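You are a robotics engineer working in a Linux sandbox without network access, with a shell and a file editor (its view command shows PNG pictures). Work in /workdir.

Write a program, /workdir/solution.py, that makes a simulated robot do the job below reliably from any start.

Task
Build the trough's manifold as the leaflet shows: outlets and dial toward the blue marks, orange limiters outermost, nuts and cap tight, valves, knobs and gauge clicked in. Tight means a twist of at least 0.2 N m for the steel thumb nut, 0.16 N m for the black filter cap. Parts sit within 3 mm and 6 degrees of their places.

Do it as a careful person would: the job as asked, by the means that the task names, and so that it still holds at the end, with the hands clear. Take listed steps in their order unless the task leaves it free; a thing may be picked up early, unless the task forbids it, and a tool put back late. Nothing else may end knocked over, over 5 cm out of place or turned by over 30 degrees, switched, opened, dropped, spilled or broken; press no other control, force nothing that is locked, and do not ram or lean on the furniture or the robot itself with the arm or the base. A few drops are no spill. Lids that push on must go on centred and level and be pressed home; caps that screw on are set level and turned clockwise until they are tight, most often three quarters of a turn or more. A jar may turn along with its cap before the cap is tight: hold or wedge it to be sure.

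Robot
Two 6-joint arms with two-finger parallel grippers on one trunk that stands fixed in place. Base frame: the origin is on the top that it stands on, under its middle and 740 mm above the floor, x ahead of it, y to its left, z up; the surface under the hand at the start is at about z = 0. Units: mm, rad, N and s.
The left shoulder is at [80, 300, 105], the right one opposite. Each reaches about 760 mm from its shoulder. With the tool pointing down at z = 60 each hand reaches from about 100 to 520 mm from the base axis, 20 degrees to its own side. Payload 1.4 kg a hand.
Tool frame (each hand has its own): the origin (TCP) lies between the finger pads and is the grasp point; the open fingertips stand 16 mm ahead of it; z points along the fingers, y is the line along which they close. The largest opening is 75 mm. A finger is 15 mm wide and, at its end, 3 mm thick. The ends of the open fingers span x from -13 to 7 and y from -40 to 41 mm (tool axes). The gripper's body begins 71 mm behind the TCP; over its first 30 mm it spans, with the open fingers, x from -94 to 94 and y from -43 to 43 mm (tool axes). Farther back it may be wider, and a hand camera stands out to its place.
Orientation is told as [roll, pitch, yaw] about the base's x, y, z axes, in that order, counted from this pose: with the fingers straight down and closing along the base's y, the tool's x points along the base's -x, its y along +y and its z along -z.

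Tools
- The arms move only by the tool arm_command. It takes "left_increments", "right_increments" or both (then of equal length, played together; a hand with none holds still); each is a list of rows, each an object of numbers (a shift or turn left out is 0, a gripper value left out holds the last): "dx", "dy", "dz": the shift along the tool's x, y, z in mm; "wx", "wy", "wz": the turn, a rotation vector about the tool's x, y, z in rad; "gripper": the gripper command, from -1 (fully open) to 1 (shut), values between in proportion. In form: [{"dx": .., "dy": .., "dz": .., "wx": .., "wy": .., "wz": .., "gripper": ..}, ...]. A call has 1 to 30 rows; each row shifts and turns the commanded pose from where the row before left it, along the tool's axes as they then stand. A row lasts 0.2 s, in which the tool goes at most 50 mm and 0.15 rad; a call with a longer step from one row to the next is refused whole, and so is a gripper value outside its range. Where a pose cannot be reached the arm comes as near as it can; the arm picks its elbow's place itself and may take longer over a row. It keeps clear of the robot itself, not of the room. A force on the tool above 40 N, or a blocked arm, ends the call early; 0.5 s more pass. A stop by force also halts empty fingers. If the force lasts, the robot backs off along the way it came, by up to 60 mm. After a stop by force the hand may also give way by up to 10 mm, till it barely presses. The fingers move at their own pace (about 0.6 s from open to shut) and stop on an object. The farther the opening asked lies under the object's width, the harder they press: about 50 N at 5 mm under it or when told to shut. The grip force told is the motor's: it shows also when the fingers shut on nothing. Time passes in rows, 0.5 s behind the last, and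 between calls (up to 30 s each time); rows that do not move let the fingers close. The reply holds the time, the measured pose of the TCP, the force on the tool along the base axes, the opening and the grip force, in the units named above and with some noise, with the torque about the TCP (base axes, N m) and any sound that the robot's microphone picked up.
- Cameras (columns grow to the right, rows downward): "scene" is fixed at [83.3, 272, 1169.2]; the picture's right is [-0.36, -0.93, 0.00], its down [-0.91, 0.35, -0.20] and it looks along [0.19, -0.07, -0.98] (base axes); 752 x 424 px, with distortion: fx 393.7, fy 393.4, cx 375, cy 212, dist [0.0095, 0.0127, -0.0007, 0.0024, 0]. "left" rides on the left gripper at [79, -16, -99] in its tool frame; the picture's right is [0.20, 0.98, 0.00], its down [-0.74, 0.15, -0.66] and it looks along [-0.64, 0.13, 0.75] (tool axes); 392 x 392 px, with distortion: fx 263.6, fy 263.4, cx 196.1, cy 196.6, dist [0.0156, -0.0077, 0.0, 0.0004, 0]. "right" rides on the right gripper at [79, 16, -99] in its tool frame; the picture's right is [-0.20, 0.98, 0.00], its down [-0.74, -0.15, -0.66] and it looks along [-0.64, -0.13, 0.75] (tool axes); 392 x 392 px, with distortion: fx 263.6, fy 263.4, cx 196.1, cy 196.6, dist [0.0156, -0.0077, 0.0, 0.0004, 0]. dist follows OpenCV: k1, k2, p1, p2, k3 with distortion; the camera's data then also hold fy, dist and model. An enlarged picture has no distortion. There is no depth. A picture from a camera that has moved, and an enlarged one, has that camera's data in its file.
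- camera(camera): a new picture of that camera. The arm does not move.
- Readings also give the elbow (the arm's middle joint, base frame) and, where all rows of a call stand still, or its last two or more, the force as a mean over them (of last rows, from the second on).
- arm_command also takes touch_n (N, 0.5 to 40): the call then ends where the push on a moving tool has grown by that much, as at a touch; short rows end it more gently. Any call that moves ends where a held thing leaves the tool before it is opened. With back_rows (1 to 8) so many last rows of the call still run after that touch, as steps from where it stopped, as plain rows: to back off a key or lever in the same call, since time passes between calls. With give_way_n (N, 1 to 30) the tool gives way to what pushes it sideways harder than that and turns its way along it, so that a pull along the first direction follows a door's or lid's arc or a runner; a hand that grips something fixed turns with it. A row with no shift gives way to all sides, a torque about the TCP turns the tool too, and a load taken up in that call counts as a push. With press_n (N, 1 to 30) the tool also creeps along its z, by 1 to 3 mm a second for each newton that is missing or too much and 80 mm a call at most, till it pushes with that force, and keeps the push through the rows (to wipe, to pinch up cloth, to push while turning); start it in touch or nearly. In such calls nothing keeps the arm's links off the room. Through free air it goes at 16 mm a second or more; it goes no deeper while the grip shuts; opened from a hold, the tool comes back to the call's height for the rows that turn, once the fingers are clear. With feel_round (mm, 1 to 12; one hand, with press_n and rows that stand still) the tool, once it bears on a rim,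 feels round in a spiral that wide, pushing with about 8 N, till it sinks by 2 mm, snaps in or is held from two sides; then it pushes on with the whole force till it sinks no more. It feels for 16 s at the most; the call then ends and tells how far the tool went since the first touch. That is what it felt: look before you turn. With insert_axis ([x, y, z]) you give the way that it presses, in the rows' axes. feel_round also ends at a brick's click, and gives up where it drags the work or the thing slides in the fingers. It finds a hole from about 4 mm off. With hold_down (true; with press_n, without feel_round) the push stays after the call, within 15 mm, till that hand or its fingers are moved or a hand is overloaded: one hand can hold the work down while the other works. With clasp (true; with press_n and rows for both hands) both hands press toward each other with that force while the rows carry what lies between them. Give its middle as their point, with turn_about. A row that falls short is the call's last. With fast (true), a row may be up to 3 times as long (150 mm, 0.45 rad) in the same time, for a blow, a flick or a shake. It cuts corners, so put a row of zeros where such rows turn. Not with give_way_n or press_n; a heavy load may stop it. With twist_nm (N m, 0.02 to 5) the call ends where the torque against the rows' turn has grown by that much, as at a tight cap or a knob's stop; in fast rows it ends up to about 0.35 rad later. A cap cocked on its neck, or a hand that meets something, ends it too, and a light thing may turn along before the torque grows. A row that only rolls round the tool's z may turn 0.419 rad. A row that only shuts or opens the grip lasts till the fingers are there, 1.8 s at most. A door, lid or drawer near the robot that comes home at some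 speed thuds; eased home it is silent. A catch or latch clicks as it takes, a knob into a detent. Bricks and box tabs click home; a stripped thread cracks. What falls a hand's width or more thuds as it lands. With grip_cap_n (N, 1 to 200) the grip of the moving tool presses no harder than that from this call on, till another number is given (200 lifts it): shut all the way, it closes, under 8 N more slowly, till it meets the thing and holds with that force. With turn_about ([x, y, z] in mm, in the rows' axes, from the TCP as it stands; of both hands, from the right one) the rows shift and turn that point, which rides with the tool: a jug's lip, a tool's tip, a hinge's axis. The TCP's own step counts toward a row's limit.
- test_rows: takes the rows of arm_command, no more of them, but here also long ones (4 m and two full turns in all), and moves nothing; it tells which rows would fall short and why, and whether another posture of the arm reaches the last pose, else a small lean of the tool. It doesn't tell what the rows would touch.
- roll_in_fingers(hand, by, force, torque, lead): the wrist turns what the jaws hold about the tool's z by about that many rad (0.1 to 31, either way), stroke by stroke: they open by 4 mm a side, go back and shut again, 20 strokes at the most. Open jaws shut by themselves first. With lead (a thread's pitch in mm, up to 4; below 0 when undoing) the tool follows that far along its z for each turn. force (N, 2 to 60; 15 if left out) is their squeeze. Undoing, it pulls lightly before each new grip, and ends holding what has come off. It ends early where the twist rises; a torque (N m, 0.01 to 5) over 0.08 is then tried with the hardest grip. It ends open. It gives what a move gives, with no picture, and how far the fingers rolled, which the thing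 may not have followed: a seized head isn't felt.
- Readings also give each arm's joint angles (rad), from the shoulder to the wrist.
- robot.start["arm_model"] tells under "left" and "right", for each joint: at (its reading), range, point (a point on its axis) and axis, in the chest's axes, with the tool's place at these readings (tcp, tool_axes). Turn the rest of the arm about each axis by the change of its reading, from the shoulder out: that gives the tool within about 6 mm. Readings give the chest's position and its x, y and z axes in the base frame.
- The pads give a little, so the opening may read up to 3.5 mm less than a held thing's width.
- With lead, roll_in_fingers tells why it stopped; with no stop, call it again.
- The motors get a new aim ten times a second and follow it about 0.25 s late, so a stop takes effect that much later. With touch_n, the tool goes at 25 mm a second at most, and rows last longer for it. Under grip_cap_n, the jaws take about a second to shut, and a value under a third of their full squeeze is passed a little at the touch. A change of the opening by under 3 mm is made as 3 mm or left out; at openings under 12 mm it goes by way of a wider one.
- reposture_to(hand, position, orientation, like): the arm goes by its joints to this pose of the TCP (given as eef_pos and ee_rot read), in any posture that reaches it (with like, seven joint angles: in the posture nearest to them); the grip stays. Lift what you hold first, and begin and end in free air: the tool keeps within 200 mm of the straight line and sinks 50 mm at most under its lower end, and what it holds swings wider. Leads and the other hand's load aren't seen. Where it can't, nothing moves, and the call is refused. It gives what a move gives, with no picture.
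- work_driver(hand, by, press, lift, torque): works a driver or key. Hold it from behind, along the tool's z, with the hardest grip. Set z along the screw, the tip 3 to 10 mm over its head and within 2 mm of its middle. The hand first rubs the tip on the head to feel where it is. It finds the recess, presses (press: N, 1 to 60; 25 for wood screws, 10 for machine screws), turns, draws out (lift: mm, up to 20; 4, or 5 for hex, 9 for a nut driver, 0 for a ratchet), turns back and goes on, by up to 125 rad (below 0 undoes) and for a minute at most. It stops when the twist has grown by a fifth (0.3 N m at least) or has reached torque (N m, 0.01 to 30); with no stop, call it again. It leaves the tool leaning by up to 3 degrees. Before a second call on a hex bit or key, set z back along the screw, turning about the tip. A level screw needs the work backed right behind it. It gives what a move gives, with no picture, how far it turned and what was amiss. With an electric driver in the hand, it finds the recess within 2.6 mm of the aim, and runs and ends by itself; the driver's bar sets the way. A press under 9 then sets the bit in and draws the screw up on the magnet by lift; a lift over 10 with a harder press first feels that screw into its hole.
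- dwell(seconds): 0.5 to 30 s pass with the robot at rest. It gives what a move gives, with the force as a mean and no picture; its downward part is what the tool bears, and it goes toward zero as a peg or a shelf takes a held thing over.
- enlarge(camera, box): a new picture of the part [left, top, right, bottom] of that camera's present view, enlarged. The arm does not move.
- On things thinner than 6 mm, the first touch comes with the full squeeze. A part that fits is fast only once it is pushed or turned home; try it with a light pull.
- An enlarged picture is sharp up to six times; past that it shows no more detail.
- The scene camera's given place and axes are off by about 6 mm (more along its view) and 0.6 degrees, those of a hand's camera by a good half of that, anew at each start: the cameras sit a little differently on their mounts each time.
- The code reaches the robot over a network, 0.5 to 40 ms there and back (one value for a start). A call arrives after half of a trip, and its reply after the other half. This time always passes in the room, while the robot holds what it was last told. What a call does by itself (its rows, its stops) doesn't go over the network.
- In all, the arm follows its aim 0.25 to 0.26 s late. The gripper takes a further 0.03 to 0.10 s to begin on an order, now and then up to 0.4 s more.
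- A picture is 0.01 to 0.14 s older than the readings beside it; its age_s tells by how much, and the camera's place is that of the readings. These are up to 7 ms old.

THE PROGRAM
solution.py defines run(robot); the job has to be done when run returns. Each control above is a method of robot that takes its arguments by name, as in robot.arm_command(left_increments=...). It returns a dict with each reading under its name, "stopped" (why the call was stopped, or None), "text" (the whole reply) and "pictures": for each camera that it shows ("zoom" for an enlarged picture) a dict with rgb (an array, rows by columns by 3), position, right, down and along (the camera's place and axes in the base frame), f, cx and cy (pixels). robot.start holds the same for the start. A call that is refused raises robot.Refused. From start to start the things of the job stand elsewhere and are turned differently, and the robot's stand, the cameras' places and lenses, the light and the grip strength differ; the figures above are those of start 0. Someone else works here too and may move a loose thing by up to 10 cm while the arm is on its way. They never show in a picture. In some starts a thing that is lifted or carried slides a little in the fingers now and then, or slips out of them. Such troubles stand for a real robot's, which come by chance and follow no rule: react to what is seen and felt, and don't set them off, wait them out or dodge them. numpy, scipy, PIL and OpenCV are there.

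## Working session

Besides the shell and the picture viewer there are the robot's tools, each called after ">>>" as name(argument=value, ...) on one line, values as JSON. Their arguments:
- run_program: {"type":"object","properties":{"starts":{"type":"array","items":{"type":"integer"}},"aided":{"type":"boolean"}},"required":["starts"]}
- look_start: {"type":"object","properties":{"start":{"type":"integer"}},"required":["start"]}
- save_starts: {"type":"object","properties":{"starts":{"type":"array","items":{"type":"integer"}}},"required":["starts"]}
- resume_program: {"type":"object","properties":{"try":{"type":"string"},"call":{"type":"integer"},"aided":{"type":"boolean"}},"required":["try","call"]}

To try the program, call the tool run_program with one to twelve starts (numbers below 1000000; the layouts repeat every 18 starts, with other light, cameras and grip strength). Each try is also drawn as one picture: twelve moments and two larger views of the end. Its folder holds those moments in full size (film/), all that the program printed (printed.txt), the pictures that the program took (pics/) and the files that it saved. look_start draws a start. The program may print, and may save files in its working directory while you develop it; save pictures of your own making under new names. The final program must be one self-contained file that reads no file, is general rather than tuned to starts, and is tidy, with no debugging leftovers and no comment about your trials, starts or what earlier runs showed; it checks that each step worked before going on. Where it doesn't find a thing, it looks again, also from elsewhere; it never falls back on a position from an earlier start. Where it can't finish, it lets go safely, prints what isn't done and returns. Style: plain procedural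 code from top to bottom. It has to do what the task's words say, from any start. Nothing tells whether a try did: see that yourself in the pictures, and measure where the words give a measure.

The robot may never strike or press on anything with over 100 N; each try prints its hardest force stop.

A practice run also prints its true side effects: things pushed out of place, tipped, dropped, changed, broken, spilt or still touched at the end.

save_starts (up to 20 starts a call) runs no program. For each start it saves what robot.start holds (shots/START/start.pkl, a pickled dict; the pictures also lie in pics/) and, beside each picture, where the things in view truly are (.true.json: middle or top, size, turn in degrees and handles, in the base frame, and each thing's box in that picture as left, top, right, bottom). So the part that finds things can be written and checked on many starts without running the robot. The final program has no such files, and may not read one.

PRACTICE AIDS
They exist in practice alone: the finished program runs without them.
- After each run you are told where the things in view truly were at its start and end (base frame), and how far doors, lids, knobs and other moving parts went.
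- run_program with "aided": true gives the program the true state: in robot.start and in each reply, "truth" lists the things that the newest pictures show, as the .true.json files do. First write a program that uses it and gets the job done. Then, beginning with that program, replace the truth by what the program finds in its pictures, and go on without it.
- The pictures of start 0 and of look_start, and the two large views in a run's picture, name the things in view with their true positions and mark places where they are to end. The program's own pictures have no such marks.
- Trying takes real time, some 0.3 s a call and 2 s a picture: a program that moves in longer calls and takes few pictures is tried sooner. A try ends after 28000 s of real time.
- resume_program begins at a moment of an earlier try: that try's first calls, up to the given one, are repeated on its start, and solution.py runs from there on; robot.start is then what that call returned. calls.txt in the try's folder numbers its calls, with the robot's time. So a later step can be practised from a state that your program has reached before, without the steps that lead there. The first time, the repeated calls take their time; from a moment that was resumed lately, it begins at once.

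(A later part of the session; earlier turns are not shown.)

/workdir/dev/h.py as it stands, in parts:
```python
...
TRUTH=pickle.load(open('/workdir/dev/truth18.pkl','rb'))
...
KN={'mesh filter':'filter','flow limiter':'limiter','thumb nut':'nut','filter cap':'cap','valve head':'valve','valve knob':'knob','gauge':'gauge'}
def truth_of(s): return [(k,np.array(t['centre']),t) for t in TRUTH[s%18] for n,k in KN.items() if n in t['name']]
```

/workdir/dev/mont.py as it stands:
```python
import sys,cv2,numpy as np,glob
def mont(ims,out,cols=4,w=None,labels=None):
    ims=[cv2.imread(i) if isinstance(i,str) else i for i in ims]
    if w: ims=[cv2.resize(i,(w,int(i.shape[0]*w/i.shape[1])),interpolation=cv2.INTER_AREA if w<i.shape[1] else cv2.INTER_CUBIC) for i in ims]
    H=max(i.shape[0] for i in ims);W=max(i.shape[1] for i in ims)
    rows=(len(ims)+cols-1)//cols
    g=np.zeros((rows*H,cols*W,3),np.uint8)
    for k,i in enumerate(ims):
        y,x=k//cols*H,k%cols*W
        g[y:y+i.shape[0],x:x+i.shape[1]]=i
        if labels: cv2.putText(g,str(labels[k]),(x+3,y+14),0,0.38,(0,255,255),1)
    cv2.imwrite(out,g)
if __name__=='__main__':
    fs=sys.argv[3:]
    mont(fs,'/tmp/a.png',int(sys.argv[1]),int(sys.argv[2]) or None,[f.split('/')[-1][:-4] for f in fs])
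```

```bash
cd /workdir; cat > /tmp/t.py <<'E'
exec(open('/workdir/dev/h.py').read())
for s in range(18):
    T=TRUTH[s]
    b=[t for t in T if 'board' in t['name'].lower()]
    print(s,' '.join(f"{k[:3]}({c[0]:.0f},{c[1]:.0f},{t.get('tilt')})" for k,c,t in truth_of(s)))
    print('    ',[(t['name'],t.get('centre'),t.get('yaw')) for t in T if not any(n in t['name'] for n in KN)])
E
python /tmp/t.py | cut -c1-520
```

```text
0 fil(218,644,0) lim(511,34,0) lim(199,125,0) lim(152,-199,0) lim(233,-52,0) nut(320,562,77) nut(222,587,77) cap(311,714,0) val(409,210,90) kno(250,-158,0) val(162,-280,90) kno(596,-27,0) val(211,183,90) kno(563,-135,0) val(285,-9,90)
     [('brass manifold pipe', [487.0, 276.0, 27.0], -89.0)]
1 lim(391,99,0) lim(157,320,0) lim(121,200,0) lim(-12,149,0) nut(158,770,77) nut(118,581,77) cap(536,608,0) val(329,50,62) kno(505,-59,0) val(164,46,90) kno(56,-161,0) val(96,119,90) val(303,-168,90) kno(456,-147,0) gau(290,602,91)
     [('brass manifold pipe', [416.0, 334.0, 27.0], -98.0)]
2 fil(342,539,0) lim(219,141,0) lim(338,-30,0) lim(325,-128,0) lim(577,-82,0) nut(200,263,77) nut(579,515,77) cap(274,616,0) val(474,-83,90) kno(245,-123,0) val(110,201,90) kno(187,-41,0) val(226,92,90) kno(146,126,0) val(490,38,90)
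     [('brass manifold pipe', [447.0, 287.0, 27.0], -90.0)]
3 fil(219,635,0) lim(353,-140,0) lim(493,-180,0) lim(284,-105,0) lim(485,-253,0) nut(517,503,77) nut(300,492,77) cap(383,555,0) val(230,299,90) kno(314,-50,0) val(492,-98,90) kno(588,-177,0) val(584,-69,90) kno(434,-277,0) val(423,-13,90)
     [('brass manifold pipe', [468.0, 257.0, 27.0], -97.0)]
4 fil(344,673,0) lim(243,-85,0) lim(140,-195,0) lim(260,-208,0) lim(507,-203,0) nut(143,448,77) nut(278,598,77) cap(25,533,0) val(147,126,90) kno(491,-73,0) val(233,0,90) kno(591,-22,0) val(63,-70,90) kno(294,-159,0) val(167,216,90)
     [('brass manifold pipe', [440.0, 271.0, 27.0], -88.0)]
5 fil(480,620,0) lim(598,-35,0) lim(108,-60,0) lim(593,-97,0) lim(474,-198,0) nut(344,729,77) val(148,117,90) kno(266,-139,0) val(230,-29,90) kno(75,119,0) val(379,-171,63) kno(468,42,0) val(481,-70,90) kno(315,-41,0) gau(226,560,91)
     [('brass manifold pipe', [460.0, 314.0, 27.0], 83.0)]
6 fil(503,302,0) lim(181,3,0) lim(503,-393,0) lim(549,-246,0) lim(170,-317,0) nut(242,439,77) nut(258,324,77) cap(142,216,0) val(495,-343,90) kno(222,80,0) val(220,-362,90) kno(237,-149,0) val(239,-254,90) kno(114,-47,0) val(482,-232,90)
     [('brass manifold pipe', [480.0, 67.0, 27.0], -91.0)]
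7 fil(543,263,0) lim(59,-168,0) lim(290,-355,0) lim(121,-70,0) nut(423,389,77) nut(364,124,77) cap(240,440,0) val(491,-397,90) kno(583,-253,0) val(424,-199,90) kno(427,-380,0) val(476,-269,90) kno(219,-397,0) val(131,-197,90) kno(183,-7,0)
     [('brass manifold pipe', [435.0, 29.0, 27.0], -88.0)]
8 lim(591,-204,0) lim(242,-281,0) lim(491,-97,0) lim(484,-219,0) nut(262,434,77) nut(405,522,77) cap(390,617,0) val(74,-102,90) kno(203,-214,0) val(661,-171,90) val(173,155,90) kno(483,-46,0) val(224,-84,90) kno(277,-193,0) gau(337,433,91)
     [('brass manifold pipe', [464.0, 183.0, 27.0], -96.0)]
9 lim(221,85,0) lim(91,-182,0) lim(268,-274,0) lim(379,-70,0) nut(441,505,88) nut(396,446,77) cap(370,541,0) val(197,-186,90) kno(545,-135,0) val(607,-85,90) kno(159,66,0) val(354,-178,90) kno(552,-265,0) val(268,-339,90) kno(315,-105,0)
     [('brass manifold pipe', [474.0, 138.0, 27.0], -88.0)]
10 lim(260,-113,0) lim(310,93,0) lim(77,0,0) nut(397,716,77) val(203,-39,90) kno(318,-28,0) val(254,29,90) kno(220,236,0) kno(154,141,0) val(491,191,90) kno(348,-98,0) gau(182,380,91)
     [('brass manifold pipe', [460.0, 447.0, 27.0], -100.0), ('white dryer cover', [415.0, -265.0, 56.0], -90.0), ('manifold board', [327.0, 360.0, 18.0], -90.0), ('air nozzle', [255.0, -310.0, 21.0], -90.0)]
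11 fil(72,30,0) lim(551,-407,0) lim(202,-395,0) lim(200,-430,0) nut(312,171,77) cap(376,244,0) val(268,-383,90) kno(494,-369,0) val(265,-450,90) kno(238,-568,0) kno(324,-602,0) val(544,-466,90) kno(526,-537,0) gau(478,240,91)
     [('brass manifold pipe', [453.0, -134.0, 27.0], -97.0), ('air nozzle', [255.0, -810.0, 21.0], -90.0)]
12 fil(416,444,0) lim(185,-154,0) lim(477,-74,0) lim(431,-14,0) nut(46,496,77) cap(541,508,0) val(-4,-137,90) kno(276,-268,0) val(172,109,90) kno(182,-32,0) val(459,-231,90) kno(275,-173,0) val(425,-69,90) kno(533,-116,0) gau(293,483,91)
     [('brass manifold pipe', [406.0, 218.0, 27.0], -89.0)]
13 fil(518,518,0) lim(524,-16,0) lim(495,-105,0) lim(326,-44,0) lim(208,31,0) nut(317,708,77) nut(199,327,77) cap(257,573,0) val(482,35,90) kno(159,-198,0) val(195,184,90) kno(573,-123,0) val(132,-130,90) kno(57,77,0) val(554,-214,90)
     [('brass manifold pipe', [443.0, 297.0, 27.0], -93.0)]
14 lim(210,263,0) lim(202,-9,0) lim(641,81,0) lim(455,143,0) nut(99,593,77) cap(221,708,0) val(167,85,90) kno(322,111,0) val(396,-110,90) kno(327,-48,0) val(96,-62,90) kno(149,14,0) gau(277,833,91)
     [('brass manifold pipe', [472.0, 404.0, 27.0], -84.0), ('white dryer cover', [415.0, -265.0, 56.0], -90.0), ('manifold board', [327.0, 360.0, 18.0], -90.0)]
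15 fil(573,640,0) lim(242,128,0) lim(300,23,0) lim(206,-185,0) lim(555,-57,0) nut(301,656,77) nut(77,488,77) cap(272,563,0) val(371,-196,90) kno(172,249,0) val(196,-80,90) kno(125,78,0) val(343,-51,90) kno(573,-5,0) val(317,-169,90)
     [('brass manifold pipe', [462.0, 319.0, 27.0], -83.0)]
16 fil(340,416,0) lim(97,-453,0) lim(182,-513,0) lim(281,-543,0) lim(238,-364,0) nut(250,229,77) nut(189,145,77) cap(525,279,0) val(261,-428,90) kno(295,-342,0) val(154,-310,90) kno(518,-300,0) val(536,-398,90) kno(87,-155,0) val(332,-466,90)
     [('brass manifold pipe', [485.0, -52.0, 27.0], -89.0)]
17 fil(337,307,0) lim(134,-254,0) lim(410,-187,0) lim(559,-268,0) lim(546,-386,0) nut(443,219,77) nut(288,299,77) cap(190,170,0) val(216,-197,90) kno(518,-497,0) val(624,-349,90) kno(154,-455,0) val(478,-346,90) kno(296,-310,0) val(623,-424,90)
     [('brass manifold pipe', [481.0, -16.0, 27.0], -91.0)]
```

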